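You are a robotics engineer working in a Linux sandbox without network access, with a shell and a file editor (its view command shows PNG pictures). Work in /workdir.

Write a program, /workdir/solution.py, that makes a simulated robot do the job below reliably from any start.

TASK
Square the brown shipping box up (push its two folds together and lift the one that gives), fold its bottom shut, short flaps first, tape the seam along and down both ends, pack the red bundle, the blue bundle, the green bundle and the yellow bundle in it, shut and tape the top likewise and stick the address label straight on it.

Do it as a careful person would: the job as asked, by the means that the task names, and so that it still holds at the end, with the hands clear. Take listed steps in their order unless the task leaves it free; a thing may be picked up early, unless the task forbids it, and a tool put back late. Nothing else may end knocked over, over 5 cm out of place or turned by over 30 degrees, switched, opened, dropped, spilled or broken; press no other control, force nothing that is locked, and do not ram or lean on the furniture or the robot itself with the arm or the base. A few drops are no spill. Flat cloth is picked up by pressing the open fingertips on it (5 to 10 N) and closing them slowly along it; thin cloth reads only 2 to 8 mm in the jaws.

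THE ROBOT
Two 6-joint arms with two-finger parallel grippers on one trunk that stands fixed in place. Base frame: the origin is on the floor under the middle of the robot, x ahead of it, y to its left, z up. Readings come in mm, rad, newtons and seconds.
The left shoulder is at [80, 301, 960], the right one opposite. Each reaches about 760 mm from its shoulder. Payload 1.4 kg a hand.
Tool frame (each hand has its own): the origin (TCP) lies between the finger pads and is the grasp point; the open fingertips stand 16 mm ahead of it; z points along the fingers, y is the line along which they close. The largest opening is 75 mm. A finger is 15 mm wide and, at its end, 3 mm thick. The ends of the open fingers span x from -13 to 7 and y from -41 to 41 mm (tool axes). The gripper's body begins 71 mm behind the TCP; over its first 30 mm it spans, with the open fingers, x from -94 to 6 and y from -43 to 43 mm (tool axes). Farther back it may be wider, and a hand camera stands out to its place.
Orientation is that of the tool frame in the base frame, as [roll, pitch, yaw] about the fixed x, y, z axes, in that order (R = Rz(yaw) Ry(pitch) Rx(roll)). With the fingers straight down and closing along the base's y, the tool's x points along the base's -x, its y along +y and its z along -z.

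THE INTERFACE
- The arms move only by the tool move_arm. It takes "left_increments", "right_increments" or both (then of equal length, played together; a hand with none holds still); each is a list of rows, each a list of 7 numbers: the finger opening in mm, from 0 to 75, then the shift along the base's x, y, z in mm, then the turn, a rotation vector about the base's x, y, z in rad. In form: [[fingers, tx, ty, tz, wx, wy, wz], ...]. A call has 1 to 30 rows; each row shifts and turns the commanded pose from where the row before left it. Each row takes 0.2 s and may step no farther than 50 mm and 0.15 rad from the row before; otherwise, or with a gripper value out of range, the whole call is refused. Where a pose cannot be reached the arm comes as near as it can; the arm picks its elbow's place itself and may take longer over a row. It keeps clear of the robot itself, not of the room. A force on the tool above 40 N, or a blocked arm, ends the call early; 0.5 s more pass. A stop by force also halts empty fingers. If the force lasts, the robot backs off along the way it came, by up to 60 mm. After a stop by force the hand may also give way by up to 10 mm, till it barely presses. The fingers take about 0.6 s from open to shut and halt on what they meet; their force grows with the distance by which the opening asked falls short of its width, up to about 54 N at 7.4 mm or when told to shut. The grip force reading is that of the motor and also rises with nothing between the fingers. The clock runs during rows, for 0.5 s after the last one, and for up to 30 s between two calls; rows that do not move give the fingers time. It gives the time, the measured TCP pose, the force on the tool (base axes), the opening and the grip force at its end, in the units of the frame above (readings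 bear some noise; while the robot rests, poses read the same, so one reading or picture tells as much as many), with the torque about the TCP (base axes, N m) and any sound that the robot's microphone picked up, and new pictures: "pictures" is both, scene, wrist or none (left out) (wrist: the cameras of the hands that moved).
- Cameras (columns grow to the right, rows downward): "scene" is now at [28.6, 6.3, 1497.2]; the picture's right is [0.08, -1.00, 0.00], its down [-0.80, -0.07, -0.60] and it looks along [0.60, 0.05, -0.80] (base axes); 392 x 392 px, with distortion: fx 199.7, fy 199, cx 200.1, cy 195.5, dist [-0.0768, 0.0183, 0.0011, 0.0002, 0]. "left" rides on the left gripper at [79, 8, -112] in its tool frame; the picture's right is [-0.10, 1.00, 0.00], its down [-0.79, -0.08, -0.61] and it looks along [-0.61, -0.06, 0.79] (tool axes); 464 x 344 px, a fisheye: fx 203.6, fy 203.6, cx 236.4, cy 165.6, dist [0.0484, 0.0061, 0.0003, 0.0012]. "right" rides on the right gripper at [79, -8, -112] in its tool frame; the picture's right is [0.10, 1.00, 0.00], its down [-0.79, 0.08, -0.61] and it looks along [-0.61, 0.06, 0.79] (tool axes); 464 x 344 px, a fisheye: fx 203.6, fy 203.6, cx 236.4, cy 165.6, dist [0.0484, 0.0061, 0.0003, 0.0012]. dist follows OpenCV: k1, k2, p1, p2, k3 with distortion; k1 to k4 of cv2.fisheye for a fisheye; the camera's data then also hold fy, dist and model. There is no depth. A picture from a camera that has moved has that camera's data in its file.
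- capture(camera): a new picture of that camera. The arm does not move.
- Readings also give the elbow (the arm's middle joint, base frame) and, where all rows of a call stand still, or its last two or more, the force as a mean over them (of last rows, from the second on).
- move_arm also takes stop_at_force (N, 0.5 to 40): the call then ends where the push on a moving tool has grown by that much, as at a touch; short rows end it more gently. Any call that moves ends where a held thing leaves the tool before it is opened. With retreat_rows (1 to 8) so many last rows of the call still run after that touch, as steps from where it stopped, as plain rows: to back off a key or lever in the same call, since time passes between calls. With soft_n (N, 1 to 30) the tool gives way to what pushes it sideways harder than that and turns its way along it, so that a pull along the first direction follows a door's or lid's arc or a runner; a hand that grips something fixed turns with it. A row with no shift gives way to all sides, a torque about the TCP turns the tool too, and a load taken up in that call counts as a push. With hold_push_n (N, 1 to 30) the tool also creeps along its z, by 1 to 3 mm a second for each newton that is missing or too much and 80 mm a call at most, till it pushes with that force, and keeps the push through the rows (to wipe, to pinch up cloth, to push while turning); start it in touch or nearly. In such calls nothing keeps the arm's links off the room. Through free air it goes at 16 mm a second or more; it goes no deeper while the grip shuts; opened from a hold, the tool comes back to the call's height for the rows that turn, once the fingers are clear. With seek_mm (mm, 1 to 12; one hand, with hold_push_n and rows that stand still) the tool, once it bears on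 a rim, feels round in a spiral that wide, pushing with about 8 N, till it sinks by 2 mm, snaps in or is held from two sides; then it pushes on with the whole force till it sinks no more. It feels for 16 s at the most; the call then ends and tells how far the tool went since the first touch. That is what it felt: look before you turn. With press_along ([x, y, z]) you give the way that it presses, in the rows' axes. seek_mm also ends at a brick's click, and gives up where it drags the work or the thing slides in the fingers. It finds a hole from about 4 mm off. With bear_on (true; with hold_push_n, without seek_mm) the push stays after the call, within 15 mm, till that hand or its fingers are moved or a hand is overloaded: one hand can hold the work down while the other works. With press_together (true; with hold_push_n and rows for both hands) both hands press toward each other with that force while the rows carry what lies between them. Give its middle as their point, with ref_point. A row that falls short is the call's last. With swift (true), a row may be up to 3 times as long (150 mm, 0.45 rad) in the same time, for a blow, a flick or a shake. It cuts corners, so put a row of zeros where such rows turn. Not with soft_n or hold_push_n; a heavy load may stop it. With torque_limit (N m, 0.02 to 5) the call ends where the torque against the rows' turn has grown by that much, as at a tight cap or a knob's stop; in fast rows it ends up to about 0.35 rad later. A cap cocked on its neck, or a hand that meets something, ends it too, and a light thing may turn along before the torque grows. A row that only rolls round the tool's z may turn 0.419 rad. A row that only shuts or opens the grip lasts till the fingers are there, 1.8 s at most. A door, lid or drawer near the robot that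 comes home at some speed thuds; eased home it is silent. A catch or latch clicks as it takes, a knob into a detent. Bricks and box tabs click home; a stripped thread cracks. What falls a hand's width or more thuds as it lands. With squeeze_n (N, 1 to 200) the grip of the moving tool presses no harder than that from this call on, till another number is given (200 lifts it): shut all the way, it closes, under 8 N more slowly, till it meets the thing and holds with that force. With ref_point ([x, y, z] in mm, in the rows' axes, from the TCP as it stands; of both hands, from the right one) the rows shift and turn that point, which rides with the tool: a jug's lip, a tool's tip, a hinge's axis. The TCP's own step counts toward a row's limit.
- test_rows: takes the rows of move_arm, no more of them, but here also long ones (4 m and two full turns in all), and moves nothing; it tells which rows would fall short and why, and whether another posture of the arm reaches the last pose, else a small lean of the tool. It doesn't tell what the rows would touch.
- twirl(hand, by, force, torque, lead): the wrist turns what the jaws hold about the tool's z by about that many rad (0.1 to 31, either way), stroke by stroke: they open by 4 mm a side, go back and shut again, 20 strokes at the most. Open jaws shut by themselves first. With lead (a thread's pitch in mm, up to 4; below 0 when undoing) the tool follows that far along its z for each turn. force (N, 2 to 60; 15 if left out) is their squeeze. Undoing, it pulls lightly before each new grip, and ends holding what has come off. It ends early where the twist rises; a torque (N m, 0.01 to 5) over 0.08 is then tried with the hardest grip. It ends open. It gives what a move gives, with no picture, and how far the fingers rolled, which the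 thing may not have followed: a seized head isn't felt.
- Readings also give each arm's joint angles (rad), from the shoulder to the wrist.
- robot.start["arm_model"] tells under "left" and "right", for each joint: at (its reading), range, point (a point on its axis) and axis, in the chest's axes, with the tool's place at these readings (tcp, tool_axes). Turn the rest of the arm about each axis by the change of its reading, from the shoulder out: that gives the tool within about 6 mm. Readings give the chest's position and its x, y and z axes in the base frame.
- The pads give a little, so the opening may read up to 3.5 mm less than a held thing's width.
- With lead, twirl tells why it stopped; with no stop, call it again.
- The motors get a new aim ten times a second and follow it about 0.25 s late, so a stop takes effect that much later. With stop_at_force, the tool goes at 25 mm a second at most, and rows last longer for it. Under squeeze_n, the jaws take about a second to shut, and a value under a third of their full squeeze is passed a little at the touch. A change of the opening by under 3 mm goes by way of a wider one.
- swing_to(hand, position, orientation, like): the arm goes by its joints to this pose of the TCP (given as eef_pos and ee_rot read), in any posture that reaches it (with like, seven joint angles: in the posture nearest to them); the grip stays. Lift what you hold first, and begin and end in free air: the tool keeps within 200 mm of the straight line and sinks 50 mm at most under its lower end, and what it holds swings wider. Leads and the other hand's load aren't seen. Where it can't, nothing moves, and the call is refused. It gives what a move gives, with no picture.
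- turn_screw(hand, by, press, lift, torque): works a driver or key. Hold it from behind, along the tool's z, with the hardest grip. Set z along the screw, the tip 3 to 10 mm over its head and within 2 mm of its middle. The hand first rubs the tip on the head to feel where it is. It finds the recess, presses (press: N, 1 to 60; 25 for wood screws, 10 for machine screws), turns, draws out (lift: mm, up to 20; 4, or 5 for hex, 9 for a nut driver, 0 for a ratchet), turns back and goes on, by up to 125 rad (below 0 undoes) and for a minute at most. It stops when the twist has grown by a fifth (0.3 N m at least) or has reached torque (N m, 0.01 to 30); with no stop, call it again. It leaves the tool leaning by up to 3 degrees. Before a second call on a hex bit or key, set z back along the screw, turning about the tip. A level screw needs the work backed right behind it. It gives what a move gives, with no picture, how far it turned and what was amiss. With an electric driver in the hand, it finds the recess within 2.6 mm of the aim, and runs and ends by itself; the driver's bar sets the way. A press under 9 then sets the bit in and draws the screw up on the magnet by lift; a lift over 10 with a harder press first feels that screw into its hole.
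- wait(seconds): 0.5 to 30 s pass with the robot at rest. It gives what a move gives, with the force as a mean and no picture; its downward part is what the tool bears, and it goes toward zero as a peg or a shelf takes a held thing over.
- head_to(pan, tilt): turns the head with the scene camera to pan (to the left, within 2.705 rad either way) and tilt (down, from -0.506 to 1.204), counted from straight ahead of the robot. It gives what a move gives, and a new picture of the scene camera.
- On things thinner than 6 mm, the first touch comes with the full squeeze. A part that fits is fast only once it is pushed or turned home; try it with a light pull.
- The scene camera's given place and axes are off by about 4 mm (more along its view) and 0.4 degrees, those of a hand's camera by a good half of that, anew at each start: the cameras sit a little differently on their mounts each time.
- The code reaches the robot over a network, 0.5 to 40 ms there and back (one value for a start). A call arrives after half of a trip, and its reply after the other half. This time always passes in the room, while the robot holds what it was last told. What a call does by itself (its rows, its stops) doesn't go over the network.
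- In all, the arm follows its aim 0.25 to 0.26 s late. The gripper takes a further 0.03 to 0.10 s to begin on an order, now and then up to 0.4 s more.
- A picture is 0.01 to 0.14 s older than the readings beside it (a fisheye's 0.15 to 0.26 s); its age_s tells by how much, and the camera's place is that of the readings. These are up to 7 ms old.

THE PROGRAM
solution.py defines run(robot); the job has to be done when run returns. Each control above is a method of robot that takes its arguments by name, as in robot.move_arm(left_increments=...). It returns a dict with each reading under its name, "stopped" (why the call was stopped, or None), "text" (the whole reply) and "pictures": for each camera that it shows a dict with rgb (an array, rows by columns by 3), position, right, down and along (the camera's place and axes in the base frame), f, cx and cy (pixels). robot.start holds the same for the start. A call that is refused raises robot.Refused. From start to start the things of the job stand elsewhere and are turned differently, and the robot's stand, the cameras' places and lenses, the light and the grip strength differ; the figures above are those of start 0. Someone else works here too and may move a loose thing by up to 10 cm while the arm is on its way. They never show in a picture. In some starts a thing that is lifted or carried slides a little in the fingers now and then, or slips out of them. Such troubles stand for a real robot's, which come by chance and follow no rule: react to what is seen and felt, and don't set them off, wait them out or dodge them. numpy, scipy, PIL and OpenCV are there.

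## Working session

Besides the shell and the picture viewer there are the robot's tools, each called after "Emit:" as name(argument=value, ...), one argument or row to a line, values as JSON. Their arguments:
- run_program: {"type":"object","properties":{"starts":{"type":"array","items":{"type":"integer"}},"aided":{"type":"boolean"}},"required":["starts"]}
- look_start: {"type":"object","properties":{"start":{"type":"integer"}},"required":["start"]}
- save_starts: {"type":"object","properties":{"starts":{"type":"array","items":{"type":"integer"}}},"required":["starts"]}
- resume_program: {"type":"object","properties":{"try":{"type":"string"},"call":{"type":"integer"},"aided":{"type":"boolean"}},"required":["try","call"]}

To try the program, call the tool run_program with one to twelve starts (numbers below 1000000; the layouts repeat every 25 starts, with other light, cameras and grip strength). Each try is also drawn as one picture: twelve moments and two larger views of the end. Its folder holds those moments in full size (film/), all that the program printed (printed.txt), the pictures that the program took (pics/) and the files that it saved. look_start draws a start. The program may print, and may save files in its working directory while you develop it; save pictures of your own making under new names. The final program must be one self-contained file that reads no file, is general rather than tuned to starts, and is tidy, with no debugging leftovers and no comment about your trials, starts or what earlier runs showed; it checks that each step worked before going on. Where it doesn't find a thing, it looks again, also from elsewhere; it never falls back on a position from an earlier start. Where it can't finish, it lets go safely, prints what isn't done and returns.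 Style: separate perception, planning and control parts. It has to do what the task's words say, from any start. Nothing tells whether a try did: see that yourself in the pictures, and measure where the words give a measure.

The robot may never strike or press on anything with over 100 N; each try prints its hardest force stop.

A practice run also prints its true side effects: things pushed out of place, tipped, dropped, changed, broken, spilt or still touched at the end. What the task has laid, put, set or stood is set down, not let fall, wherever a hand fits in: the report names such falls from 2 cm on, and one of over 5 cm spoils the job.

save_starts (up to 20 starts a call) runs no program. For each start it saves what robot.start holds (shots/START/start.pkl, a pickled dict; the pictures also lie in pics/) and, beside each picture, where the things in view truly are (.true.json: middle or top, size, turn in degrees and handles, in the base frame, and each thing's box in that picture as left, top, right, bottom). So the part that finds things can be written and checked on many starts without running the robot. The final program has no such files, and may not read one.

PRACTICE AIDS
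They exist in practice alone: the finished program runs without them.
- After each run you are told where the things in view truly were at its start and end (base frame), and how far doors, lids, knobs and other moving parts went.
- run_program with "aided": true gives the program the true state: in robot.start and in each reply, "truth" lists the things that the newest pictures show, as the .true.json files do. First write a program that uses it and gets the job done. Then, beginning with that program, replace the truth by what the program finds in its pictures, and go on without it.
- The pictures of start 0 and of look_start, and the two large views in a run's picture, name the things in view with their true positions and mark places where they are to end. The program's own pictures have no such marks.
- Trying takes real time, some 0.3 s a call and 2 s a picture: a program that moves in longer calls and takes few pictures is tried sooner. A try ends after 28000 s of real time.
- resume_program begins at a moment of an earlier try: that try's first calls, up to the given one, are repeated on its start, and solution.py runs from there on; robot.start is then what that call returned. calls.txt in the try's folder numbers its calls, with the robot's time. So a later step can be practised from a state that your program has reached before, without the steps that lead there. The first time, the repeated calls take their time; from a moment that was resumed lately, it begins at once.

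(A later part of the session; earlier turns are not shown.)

View /workdir/runs/061_start26/film.png

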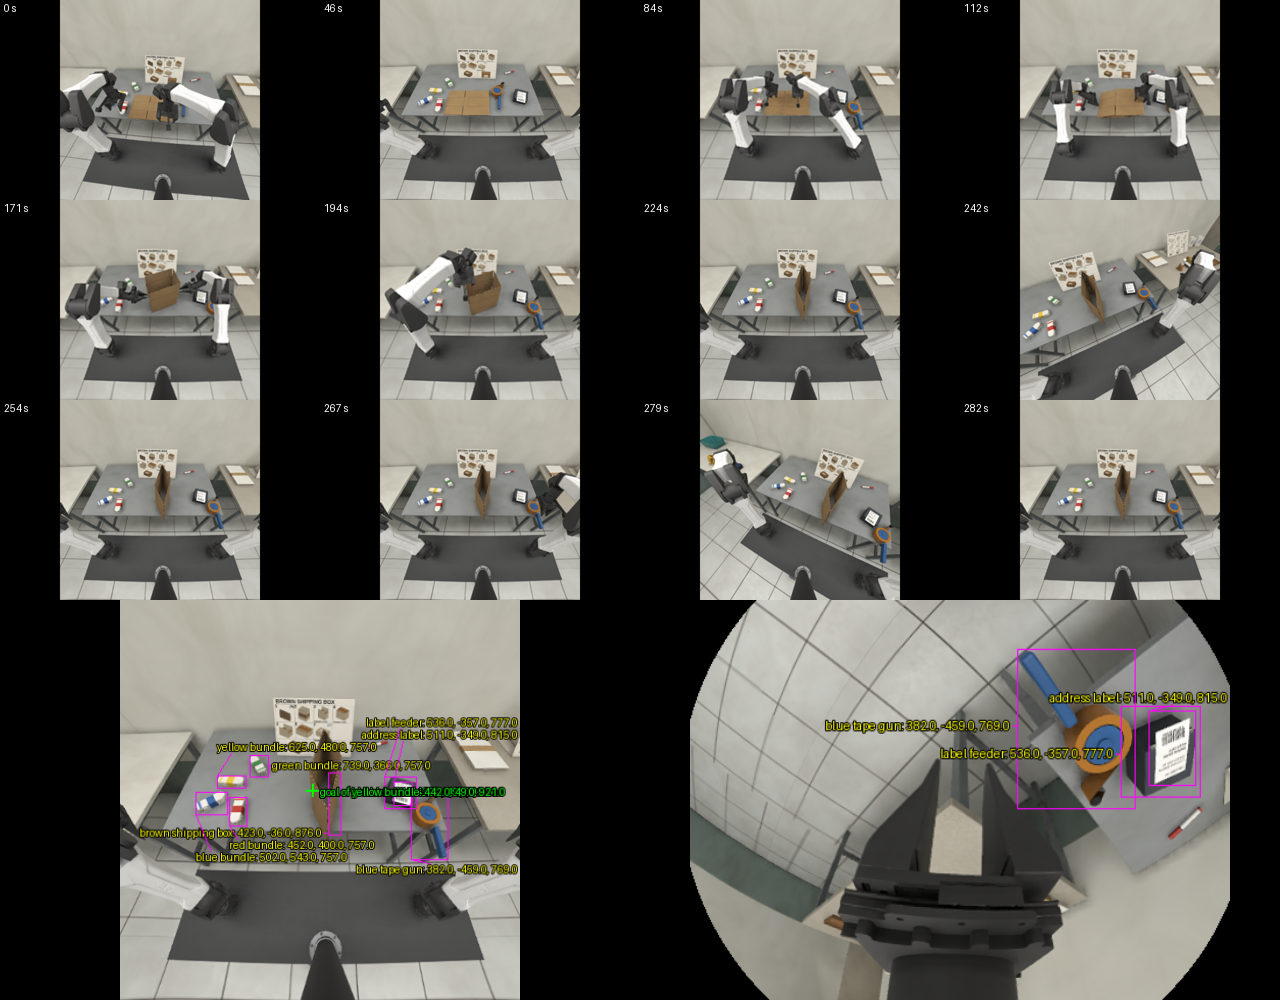

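```bash
cd /workdir && cat part.sh; for r in runs/060_* runs/061_*; do echo -n "${r#runs/} "; grep -h "t=.* 3: " $r/out.txt | sed 's/.* 3: //; s/[a-z]*[bt]f=[-0-9]* \?//g' | tr '\n' ' '; grep -h "t=.* 2: " $r/out.txt | sed 's/.* 2: //; s/[a-z]*[bt]f=[-0-9]* \?//g'; done; sh part.sh 061_start54 3; sh part.sh 061_start54 4;  sh part.sh 061_start55 3; sh part.sh 061_start55 4
```

```text
# part.sh RUN STEP [width]: that step's printed lines
sed -n "/^== $2 /,/^== $(($2+1)) /p" runs/$1/out.txt | grep -v "File\|^    \|stops so far\|heard: rip\|! stopped" | sed 's/  */ /g' | cut -c1-${3:-150}
060_start25 kw=91 box[374.0, -16.0, 876.0] yaw-81.0 tilt90 lw=89 rw=89 kw=91 box[459.0, 76.0, 742.0] yaw-86.0 tilt0 lw=89 rw=89
060_start27 kw=94 box[369.0, -15.0, 876.0] yaw-79.0 tilt90 lw=86 rw=86 kw=91 box[447.0, 89.0, 742.0] yaw-89.0 tilt0 lw=89 rw=89
060_start28 kw=93 box[378.0, -9.0, 876.0] yaw-80.0 tilt90 lw=87 rw=87 kw=91 box[462.0, 112.0, 742.0] yaw-88.0 tilt0 lw=89 rw=89
060_start29 kw=93 box[389.0, -13.0, 876.0] yaw-81.0 tilt90 lw=87 rw=87 kw=90 box[477.0, 93.0, 742.0] yaw-87.0 tilt0 lw=90 rw=90
060_start30 kw=93 box[329.0, 16.0, 876.0] yaw-80.0 tilt90 lw=87 rw=87 kw=91 lw=89 rw=89
060_start31 kw=92 box[381.0, -12.0, 876.0] yaw-82.0 tilt90 lw=88 rw=88 kw=91 box[464.0, 76.0, 742.0] yaw-87.0 tilt0 lw=89 rw=89
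060_start32 kw=94 box[361.0, 13.0, 876.0] yaw-80.0 tilt90 lw=86 rw=86 kw=91 box[455.0, 86.0, 742.0] yaw-88.0 tilt0 lw=89 rw=89
060_start33 kw=92 box[381.0, -16.0, 876.0] yaw-81.0 tilt90 lw=88 rw=88 kw=91 box[456.0, 71.0, 742.0] yaw-85.0 tilt0 lw=89 
060_start34 kw=91 box[374.0, -15.0, 876.0] yaw-82.0 tilt90 lw=89 rw=89 kw=91 box[462.0, 82.0, 742.0] yaw-87.0 tilt0 lw=89 rw=89
060_start35 kw=90 box[342.0, 12.0, 876.0] yaw-81.0 tilt90 lw=90 rw=90 kw=91 box[466.0, 91.0, 742.0] yaw-88.0 tilt0 lw=89 rw=89
060_start36 kw=91 box[374.0, -27.0, 876.0] yaw-80.0 tilt90 lw=89 rw=89 kw=91 box[458.0, 61.0, 742.0] yaw-85.0 tilt0 lw=89 
060_start37 kw=91 box[376.0, -18.0, 876.0] yaw-83.0 tilt90 lw=89 rw=89 kw=91 box[466.0, 67.0, 742.0] yaw-92.0 tilt0 lw=89 
061_start26 kw=100 box[437.0, -18.0, 876.0] yaw-66.0 tilt90 lw=80 rw=80 kw=91 box[483.0, 114.0, 742.0] yaw-86.0 tilt0 lw=89 rw=89
061_start38 kw=91 box[341.0, 9.0, 876.0] yaw-81.0 tilt90 lw=89 rw=89 kw=90 box[454.0, 108.0, 742.0] yaw-92.0 tilt0 lw=90 
061_start39 kw=90 box[355.0, 12.0, 876.0] yaw-82.0 tilt90 lw=90 rw=90 kw=91 box[464.0, 83.0, 742.0] yaw-88.0 tilt0 lw=89 
061_start50 kw=92 box[352.0, 11.0, 876.0] yaw-81.0 tilt90 lw=88 rw=88 kw=91 box[464.0, 75.0, 742.0] yaw-87.0 tilt0 lw=89 rw=89
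061_start52 kw=93 box[347.0, 17.0, 876.0] yaw-80.0 tilt90 lw=87 rw=87 kw=91 box[453.0, 88.0, 742.0] yaw-87.0 tilt0 lw=90 rw=90
061_start53 kw=92 box[357.0, 15.0, 876.0] yaw-81.0 tilt90 lw=88 rw=88 kw=91 box[463.0, 107.0, 742.0] yaw-88.0 tilt0 lw=89 rw=89
061_start54 kw=100 box[433.0, 14.0, 876.0] yaw-69.0 tilt90 lw=80 rw=80 kw=91 box[484.0, 92.0, 742.0] yaw-87.0 tilt0 lw=89 rw=89
061_start55 kw=88 box[360.0, 4.0, 876.0] yaw-83.0 tilt90 lw=92 rw=92 kw=91 box[460.0, 78.0, 742.0] yaw-91.0 tilt0 lw=89 rw=89
061_start56 kw=91 box[349.0, 7.0, 876.0] yaw-82.0 tilt90 lw=89 rw=89 kw=91 box[462.0, 74.0, 742.0] yaw-88.0 tilt0 lw=89 rw=89
061_start57 kw=95 box[357.0, 11.0, 876.0] yaw-78.0 tilt90 lw=85 rw=85 kw=91 box[454.0, 85.0, 742.0] yaw-88.0 tilt0 lw=89 rw=89
061_start58 kw=90 box[342.0, 14.0, 876.0] yaw-84.0 tilt90 lw=90 rw=90 kw=91 box[450.0, 71.0, 742.0] yaw-86.0 tilt0 lw=89 
061_start59 kw=90 box[351.0, 15.0, 876.0] yaw-83.0 tilt90 lw=90 rw=90 kw=91 box[467.0, 86.0, 742.0] yaw-88.0 tilt0 lw=89 rw=89
== 3 standing the box bottom up [114] t=170
[121] see2 red [529 398] 163 moved3 err[-11 0 1] 
[139] see1 box [477 90] 2 moved1 tilt0
[141] see1 box [478 90] 2 moved1 err[-6 -1 -1] lw89 tilt0
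[152] t=222.9 3: kbf=-0 kw=100 box[433.0, 14.0, 876.0] yaw-69.0 tilt90 fbf=0 lbf=0 ltf=1 lw=80 rbf=0 rtf=-0 rw=80
== 4 folding the bottom shut [152] t=223
== 4 folding the bottom shut [152] t=223
[153] see1 box [517 38] -70 moved1 err[-1 7 -1] lw80 tilt90
[154] see1 box [515 39] -70 moved1 err[-3 8 -1] lw80 tilt90
[156] see1 box [515 43] -69 moved4 err[-3 12 0] lw80 tilt90
[164] see1 box [514 38] -58 moved61 err[-4 19 0] lw71 tilt90
Trying again: there is no room or reach to fold the flaps.
[168] see1 box [532 21] -72 moved25 tilt90
[169] see1 box [529 22] -72 moved3 tilt90
[171] see1 box [522 33] -61 moved13 err[ 5 14 -3] lw71 tilt90
[173] see1 box [518 29] -61 moved5 err[ 1 11 -3] lw71 tilt90
[182] see1 box [491 8] -66 moved24 err[-3 11 1] lw80 tilt90
[184] see1 box [498 2] -73 moved10 err[ 5 5 -6] lw80 tilt90
[186] see1 box [498 0] -73 moved2 err[ 5 3 -6] lw80 tilt90
Trying again: the left short flap doesn't fold far enough.
[196] see1 box [500 23] -76 moved23 tilt90
[197] see1 box [499 24] -76 moved1 tilt90
[199] see1 box [499 23] -77 moved1 err[ 0 1 -5] kb-8 kt7 fb-7 lb35 lw81 rb38 tilt90
[207] see1 box [480 -3] -79 moved10 err[ 0 0 -1] kb-5 kt7 fb-7 lb35 lw86 rb38 tilt90
[209] see1 box [479 -3] -79 moved1 err[-1 0 -1] kb-5 fb-7 lb35 lw86 rb38 tilt90
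[216] see1 box [483 -2] -79 moved4 err[-3 0 1] kb-8 fb-8 lb90 lw88 rb108 tilt90
[218] see1 box [484 -4] -80 moved2 err[-2 -2 0] kb-8 fb-8 lb90 lw88 rb107 tilt90
[230] see1 box [452 24] -28 moved4 err[-6 1 -1] kb40 kt7 fb-8 lb90 lw88 rb90 tilt90
[231] see1 box [451 25] -28 moved2 err[-8 2 -1] kb40 kt7 fb-8 lb90 lw88 rb90 tilt90
[233] see1 box [454 20] -27 moved6 err[-4 -3 0] kb40 kt7 fb-8 lb90 lw88 rb90 tilt90
[239] see1 box [458 21] -27 moved4 err[-2 -1 0] kb90 kt7 fb-5 lb90 lw88 rb90 tilt90
[242] see1 box [461 24] -27 moved4 err[-3 -6 0] kb90 kt12 fb90 ft-3 lb90 lw88 rb90 tilt90
[245] t=376.2 4: kbf=53 ktf=8 kw=92 box[420.0, -52.0, 876.0] yaw-28.0 tilt90 fbf=52 ftf=-1 lbf=90 ltf=1 lw=88 rbf=90 rw=88
== 5 taping the bottom [245] t=376
== 3 standing the box bottom up [124] t=187
[131] see2 green [566 337] -26 moved6 err[-7 10 0] 
[148] see1 green [ 286 -162] -62 moved9 err[-3 6 3] 
[149] see1 box [457 83] -2 moved1 tilt0
[151] see1 box [459 84] -2 moved2 err[-1 7 -1] lw89 tilt0
[162] t=250.5 3: kbf=0 kw=88 box[360.0, 4.0, 876.0] yaw-83.0 tilt90 fbf=0 lbf=0 ltf=0 lw=92 rbf=-0 rtf=0 rw=92
== 4 folding the bottom shut [162] t=250
== 4 folding the bottom shut [162] t=250
[163] see1 box [447 21] -83 moved2 err[1 3 0] lw92 tilt90
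[164] see1 box [447 22] -83 moved1 err[1 4 0] lw92 tilt90
[166] see1 box [447 23] -83 moved1 err[1 5 0] lw92 tilt90
[173] see1 box [451 20] -90 moved5 err[-2 10 0] lb91 lw88 rb104 tilt90
Trying again: there is no room or reach to turn the box by a flap.
[177] see1 box [451 20] -89 moved0 tilt90
[178] see1 box [451 20] -89 moved0 tilt90
[180] see1 box [451 20] -89 moved0 err[-2 10 1] lb91 lw88 rb87 tilt90
[187] see1 box [465 -4] -78 moved7 err[-2 10 0] lb91 lw88 rb86 tilt90
[189] see1 box [465 -3] -77 moved1 err[-2 11 1] lb91 lw88 rb86 tilt90
[196] see1 box [465 -4] -78 moved2 err[-1 10 0] lb94 lw88 rb105 tilt90
[198] see1 box [465 -3] -77 moved1 err[-2 10 1] lb94 lw88 rb105 tilt90
[210] see1 box [444 23] -26 moved10 err[-3 11 0] kb40 lb94 lw88 rb90 tilt90
[211] see1 box [444 23] -26 moved0 err[-3 11 0] kb40 lb94 lw88 rb90 tilt90
[213] see1 box [445 19] -25 moved3 err[-3 8 1] kb40 lb94 lw88 rb90 tilt90
[219] see1 box [444 15] -26 moved4 err[-4 6 1] kb90 lb94 lw88 rb90 tilt90
[222] see1 box [447 15] -25 moved3 err[-1 6 2] kb90 fb90 lb94 lw88 rb90 tilt90
[225] t=362.1 4: kbf=53 ktf=1 kw=92 box[407.0, -67.0, 876.0] yaw-27.0 tilt90 fbf=52 ftf=1 lbf=94 lw=88 rbf=90 rw=88
== 5 taping the bottom [225] t=362
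```

```bash
cd /workdir && cat src/e1_box.py
```

```text
# ============================================================================
# Planning: squaring and turning the box
# ============================================================================
FOLD_STOP = placed((-20, 207, -1), rx(-40) @ DOWN, TIP)     # the shut left hand at the flat box's left fold
FOLD_FINGER = vec(0, -OPEN / 2, 16)                         # the right hand's fingertip behind the right fold


def fold_lift(shear, up=0.0):
    """The open right hand astride the right fold, in the flat box's frame, when the box is raised to that shear."""
    c, s = math.cos(rad(shear)), math.sin(rad(shear))
    point = (np.interp(shear, (30, 90), (-20, -8)), -35 - 170 * c - 4 * s,
             up + 170 * s - np.interp(shear, (14, 40), (5, 13)))
    return placed(point, ry(-np.interp(shear, (30, 90), (0, 30))) @ rx(13) @ DOWN, FOLD_FINGER)


class BoxPlanner(TablePlanner):
    """Adds what is done to the box as a whole."""

    def squaring(self):
        return Plan([Touch(self.left, shifted(FOLD_STOP, EY * 10), SHUT, (0, 5, 60)),
                     Touch(self.right, shifted(fold_lift(Carton.FLAT), EY * -10), OPEN, (0, 0, 70))])

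    def squaring_place(self):
        """Where the flat box is best squared up."""
        now, fixed = self.scene.box.foot, self.scene.only(*self.FIXED)
        nearest = max(440, self.scene.places["table"][0, 3] + 100)
        options = []
        for x, y, yaw in product((0, 20, 40), range(-80, 101, 20), (0, 8)):
            foot = pose((nearest + x, y, TABLE), rz(yaw))
            room = clearance(apply(np.array(between(now, foot, 6)), footprint(FLAT_BOX.parts)), 0, fixed)
            if room[1:].min() > min(room[0] - 1, 10):
                options.append((foot, 0.02 * gap(now, foot)[0] + 0.03 * (x + abs(y + 20)) + 0.3 * yaw, [
                    Sweep(self.left, [foot @ FOLD_STOP], SHUT, fixed),
                    Sweep(self.right, [foot @ fold_lift(a) for a in (2, 30, 60, 90, 115, 138)], OPEN, fixed)]))
        return choose(options, "square the box up")

    @property
    def folding_place(self):
        return pose((max(self.station[0], 458), -5, TABLE), rz(-78))

    def work_zone(self):
        """The part of the table that the box and the hands need once it is square."""
        return [Drum(self.station, (350, 350, 200)), Block(self.station + (20, 0, 0), (180, 480, 200)),
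                Block(self.folding_place, (265, 195, 200))]

    def squaring_zone(self, foot):
        flat = [Block(frame, (290, 425, 200)) for frame in between(self.scene.box.foot, foot, 5)[1:]]
        hands = [Block(foot @ pose((-15, 265, 0)), (220, 120, 200)), Block(foot @ pose((0, -235, 0)), (180, 60, 200))]
        return flat + hands + self.turning_zone(foot @ FLAT_BOX.raised(90).foot)

    @staticmethod
    def turning_zone(foot):
        return [Block(foot @ pose((-20, 0, 0)), (115, 630, 200))]

    def slide(self, foot):
        """Both hands press on the flat box and draw it to a place."""
        now = self.scene.box.foot
        way = between(now, foot, 5)

        def options(arm):
            for x, y, pitch, turn in product((0, -35), (110, 150), (20, 28, GRIPPING), (0, -25 * arm.side)):
                point = (x, y * arm.side, 11 - 3 * arm.side * y / 205)
                touch = Touch(arm, placed(point, rz(turn) @ ry(-pitch) @ DOWN, NAIL), 40)
                poses = [touch.at(now, 1), *(touch.at(frame) for frame in way), touch.at(foot, 1)]
                yield touch, 0.05 * (pitch + abs(x)), self.sweeps(arm, poses, touch.width, "box")

        return Plan([choose(options(arm), "slide the flat box") for arm in (self.left, self.right)], way[1:])

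    def feet(self, yaw, aside=0.0, ahead=0.0):
        """Places at and about the station, with their costs."""
        return [(pose(self.station + (x + ahead, y + aside, 0), rz(yaw)), 0.2 * math.hypot(x, y))
                for x, y in ((0, 0), (-20, 0), (20, 0), (0, -30), (0, 30))]

    def turn(self, angle, feet):
        for _, plan in sorted(self.turns(self.scene.box, angle, feet), key=lambda o: -o[0]):
            return plan
        raise NoRoom("there is no room or reach to turn the box")

    def turning_feet(self, ends):
        """Where the box could stand for a quarter turn."""
        return [(foot, cost) for foot, cost in self.feet(0) + self.feet(0, aside=70)
                if any(self.turns(self.scene.box.changed(foot=foot), 90, ends))]

    def turns(self, box, angle, feet):
        """Ways (merit, plan) to squeeze the box, tip it away from the robot by the angle, and set it on a foot.

        The hands take it near the side that goes up, so that it hangs right even if it pivots on the fingertips.
        """
        depth, half, _ = np.abs(box.stance) @ (box.LENGTH, box.WIDTH, box.HEIGHT - box.CARD) / 2
        middle = apply(box.middle, EZ * 13.5 * ((box.lower == box.SHUT) * 2.3 - (box.upper == box.SHUT)))
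        if angle:
            middle -= (min(60, depth - 15), 0, 4)
        shares = np.linspace(0, 1, 7)
        for (foot, cost), pivot in product(feet, (0, 10, 20) if angle else [0]):
            boxes = [box.changed(foot=blend(box.foot, foot, s), stance=ry(angle * s) @ box.stance) for s in shares]
            resting = [b.foot @ b.middle @ inv(box.middle) @ placed(middle, ry(-pivot * s), middle)
                       for b, s in zip(boxes, shares)]
            way = [box.foot, *(shifted(frame, EZ * 14 * (angle > 0)) for frame in resting), resting[-1]]
            best = [best_few(self.squeezes(arm, middle + EY * half * arm.side, way, angle), 1)
                    for arm in (self.left, self.right)]
            room = clearance(apply(np.array(way[2:]), footprint(box.parts)), 0, self.scene.blocks("box", "table")).min()
            if all(best) and room > 3:
                (a, left), (b, right) = best[0][0], best[1][0]
                yield min(a, b, room) - cost - pivot / 2, Plan([left, right], way[1:], boxes[-1].settled())

    def squeezes(self, arm, point, way, angle):
        manners = [(pitch, -EX, NAIL, abs(pitch - 23)) for pitch in (10, 15, 19, 23, 27, 33, 42, 55)]
        if not angle:
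            manners += [(pitch, EX, KNUCKLE, 0) for pitch in (30, 45, 60, 75, 90)]
        for slant, (pitch, camera, edge, cost) in product((20, 27, GRIPPING, 44)[:3 if angle else 4], manners):
            fingers = (math.sin(rad(slant)), -arm.side * math.cos(rad(slant)), 0)
            axes = ry(pitch) @ rx(3 * arm.side * (angle > 0)) @ aim(fingers, camera)
            touch = Touch(arm, placed(point, axes, edge), 20 if angle else 66, (0, 30 * arm.side, 0))
            poses = [touch.at(way[0], 1), *(touch.at(frame) for frame in way), touch.at(way[-1], 1)]
            yield touch, 0.1 * (abs(slant - 31) + (cost if angle else 90 - pitch)) + 12 * (slant > GRIPPING), [
                *self.sweeps(arm, poses, touch.width, "box"),
                Sweep(arm, poses[1:2], touch.width, self.scene.only("box"), allow=ROOMY)]
```

```bash
cd /workdir && cat jb.py; cat trace.py; cat show.py; cat src/e2_top.py | head -110
```

```text
import sys; sys.argv=['x']; __name__='x'
exec(open('/workdir/fake.py').read())
def jobat(run,call):
    f=Fake(); job=Job(f); f.rig=job.rig; restore(job,run,call); return job
def why(sc,n=3,k=-1):
    opts=FAILED[k]; rank=sorted(((min(min(s.reach(),s.room()) for s in sw),n) for n,(_,_,sw) in enumerate(opts[:300])),reverse=True)
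    for v,n in rank[:n]:
        m,s=min(enumerate(opts[n][2]),key=lambda s:min(s[1].reach(),s[1].room())); print(f'    {s.arm.name} opt{n} sweep{m} {v:.0f} '+culprit(s,sc))
# trace.py RUN A B : hand poses, errors and forces per call
exec(open('/workdir/dev.py').read())
L=pickle.load(open(rundir(sys.argv[1])+'/log.pkl','rb')); A=arms(); I=lambda v:'('+' '.join('%.0f'%x for x in v)+')'
for r in L:
    if int(sys.argv[2])<=r['n']<=int(sys.argv[3]) and r['call'] in('move_arm','wait') and r.get('state'):
        st=pickle.loads(r['state']); o=[]
        for a in A:
            if a.name+'_increments' in r['kw'] or r['call']=='wait' or os.environ.get('BOTH'):
                a.__dict__.update({k:v for k,v in st[a.name].items() if k!='held'}); a.read(r)
                o.append(f"{a.name[0]}{I(a.pose[:3,3])} e{I((a.pose-a.goal)[:3,3])} r{I(rotvec(a.pose[:3,:3]@a.goal[:3,:3].T)*57.3)} P{I(a.pushing)} F{I(a.force)} w{a.width:.0f}"+(f' q{I(np.degrees(a.q))}' if len(sys.argv)>4 else ''))
        print(r['n'],f"t{r['time']:.0f}",*o,r.get('heard') or '')
# usage: show.py [run] [cols] [scale] [call numbers...]  -> tmp/a.png, montage of tagged pictures
exec(open('/workdir/dev.py').read())
a=sys.argv[1:]+['']*3; L=load(a[0] if a[0] not in('','-') else None); sel=[int(x) for x in a[3:] if x]; ims=[]
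for r in L:
    if (r['n'] in sel) if sel else 'tag' in r:
        for c,p in r['pictures'].items():
            if c=='scene':
                v=View(p); u=v.project(vec(450,0,850)); k=p['f']*.58
                im=cv2.warpAffine(p['rgb'],np.float32([[k/232,0,u[0]-k],[0,k/232,u[1]-k*172/232]]),(464,344),flags=cv2.INTER_CUBIC|cv2.WARP_INVERSE_MAP)
            else: im=p['rgb'][::-1,::-1].copy()
            cv2.putText(im,f"{r['n']} {r.get('tag','')}",(4,14),0,.5,(255,255,0)); ims.append(im)
save('a',grid(ims,int(a[1] or 3)),float(a[2] or 1))
# ============================================================================
# Planning: flaps, tape, packing and the label
# ============================================================================
def folding(box, k, turn, angle):
    """Shut fingers on the outside of flap k, in the frame of the box's foot."""
    pitch = np.interp(angle, (0, 90, 135, 150), (60, 42, 25, 19)) if k < 2 else np.interp(angle, (0, 90), (60, 50))
    axes = box.HINGES[k][:3, :3] @ rz(180 + turn) @ ry(-pitch) @ DOWN
    point = apply(box.flap(k, angle), (2, -28 * (k == 0), 66))
    return placed(point, axes, (np.interp(angle, (30, 50), (-13, 6)), 0, 16))


def straddling(box, pitch, angle):
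    """The open left hand: its right fingertip is on the left long flap, the other comes down beside the wall."""
    return placed(apply(box.flap(2, angle), (2, 0, 61)), rx(-25) @ ry(-pitch) @ DOWN, RIGHT_NAIL)


def pinching(box, k, aside, turn, pitch, angle):
    """The jaws on flap k, that far along it from its middle."""
    return box.flap(k, angle) @ pose((0, aside, 61), rz(turn) @ ry(-pitch) @ DOWN)


def rolling(box, along_seam, height, tilt):
    """The tape gun, with its roller that far toward the robot from the lid's middle, and that high over it."""
    return placed(apply(box.lid, (-along_seam, 0, height)), ry(tilt) @ rx(90), ROLLER)


def label_grasp(camera, turn, pitch=0.0):
    """The right hand's jaws over and under the label's near end, in the label's frame. Camera is 1 (left) or -1."""
    corner, aside = (KNUCKLE, -10 * camera) if camera * turn >= 0 else (NAIL, 10 * camera)
    return placed((-36, aside - 0.3 * turn, 0), ry(pitch) @ rz(turn) @ aim(EX, camera * EY), corner)


def laying(box, side, slope, height):
    """The label's frame, when its near end is that high over the lid and its far end dips to its place."""
    ahead = 102 - math.sqrt(102 ** 2 - min(height, 55) ** 2)
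    return box.foot @ placed(apply(box.lid, (ahead - 45, side, height)), ry(slope), -45 * EX)


def slipping_off(T):
    """The way by which the hand at T draws its lower finger from under the label, and leaves."""
    back = -unit(T[:3, 2] * (1, 1, 0))
    return [shifted(T, 48 * back), shifted(T, 56 * back + (0, -15, 30))]


class Planner(BoxPlanner):
    SLOTS = ((42, 12, 0), (-30, -5, 0), (42, 12, 1), (-30, -5, 1))      # a bundle's y in the box, its tilt, its layer

    def flaps(self, jobs):
        """Hands fold flaps in: {arm: (flap, start angle, end angle)}. The result is each one's pose for an angle."""
        box = self.scene.box

        def options(arm, k, start, end):
            if k == 2:
                width, manners = OPEN, [(partial(straddling, box, pitch), pitch - 30) for pitch in (12, 20, 30, 40)]
            else:
                width, manners = SHUT, [(partial(folding, box, k, turn * arm.side), turn - 15 * (k > 1))
                                        for turn in (0, 15, 28, 38)]
            for posing, odd in manners:
                touch = Touch(arm, posing(start), width, box.flap(k, start)[:3, 0] * 25)
                poses = [box.foot @ posing(angle) for angle in np.linspace(start, end, 6)]
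                yield (touch, k, posing), 0.2 * abs(odd), self.sweeps(arm, [touch.at(box.foot, 1), *poses], width, "box")

        chosen = [choose(options(arm, *job), "fold the flaps") for arm, job in jobs.items()]
        return Plan([touch for touch, *_ in chosen], result={touch.arm: manner for touch, *manner in chosen})

    def swing(self, foot, bends):
        """The left hand pinches a flap and swings the box by it. With bends, it first bends the left long flap to one."""
        box, options = self.scene.box, []
        grips = [(2, 103, -90, pitch, 34, 1.5 * abs(pitch - 66)) for pitch in (66, 56, 74) if box.upper[1]]
        if not (bends and grips):
            grips += [(k, aside, turn, pitch, 70, 0.2 * pitch + 0.1 * abs(aside) + 3 * k)
                      for k, aside, turn, pitch in product([2] if bends else range(4), (0, 45, -45), (90, -90), (0, 15, 30))
                      if not box.upper[k] and (k > 1 or not aside)]
        for (k, *manner, width, cost), (back, up) in product(grips, ((55, 0), (15, 48))):
            start, posing = box.upper[k], partial(pinching, box, k, *manner)
            touch = Touch(self.left, posing(start), width, EZ * (up + 15 * (width > 50)) - back * posing(start)[:3, 2])
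            for held in bends or [start]:
                after = box.bent(k, max(0.56 * held, start)).changed(foot=foot)
                way = [*(box.foot @ posing(angle) for angle in np.linspace(start, held, 5)),
                       *(frame @ posing(np.clip(held, 0, 51)) for frame in between(box.foot, foot, 6)),
                       foot @ posing(after.upper[k])]
                way.append(way[-1] @ inv(touch.local) @ touch.at(pose(), 1))
                options.append((Plan([touch], way, after), cost + 0.15 * up - 2 * abs(held - start),
                                self.sweeps(self.left, [touch.at(box.foot, 1), *way], width, "box")))
        return choose(options, "turn the box by a flap")

    @cached_property
    def taping_feet(self):
        """At the station, or so far to its left that the gun finds room beside the box."""
        for farthest, aside, yaw in ((455, -5, -27), (447, 25, -25), (440, 50, -24)):
            feet = self.feet(yaw, aside, min(0, farthest - self.station[0]))
            if len(self.free_places("gun", [Block(feet[0][0], (270, 200, 400))], True, ("box", *BUNDLES))) > 8:
                break
        return feet

    def can_tape(self):
        farthest = self.scene.box.foot @ rolling(self.scene.box, -175, 10, 87) @ self.TAPING_GRASP
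        return Sweep(self.right, [farthest], OPEN).reach() > 5

    def hold(self, beside=False):
        """The left hand holds both long flaps down at their near end, or just the box, beside the seam."""
        box, options = self.scene.box, []
        ways = product((0, -30), [68], (-70, -58, -45), (55, 62)) if beside else product([-78], [0], (-25, -15), (42, 50))
        for x, y, turn, pitch in ways:
            local = box.lid @ placed((x, y, 0), rz(turn) @ ry(-pitch) @ DOWN, NAIL)
            touch = Touch(self.left, local, *((45, (0, 0, 30)) if beside else (OPEN, (0, 0, 70))))
            options.append((Plan([touch]), 0.1 * (turn + pitch - x),
                            self.sweeps(self.left, touch.way_in(box.foot), touch.width, "box")))
        return choose(options, "hold the box")
```

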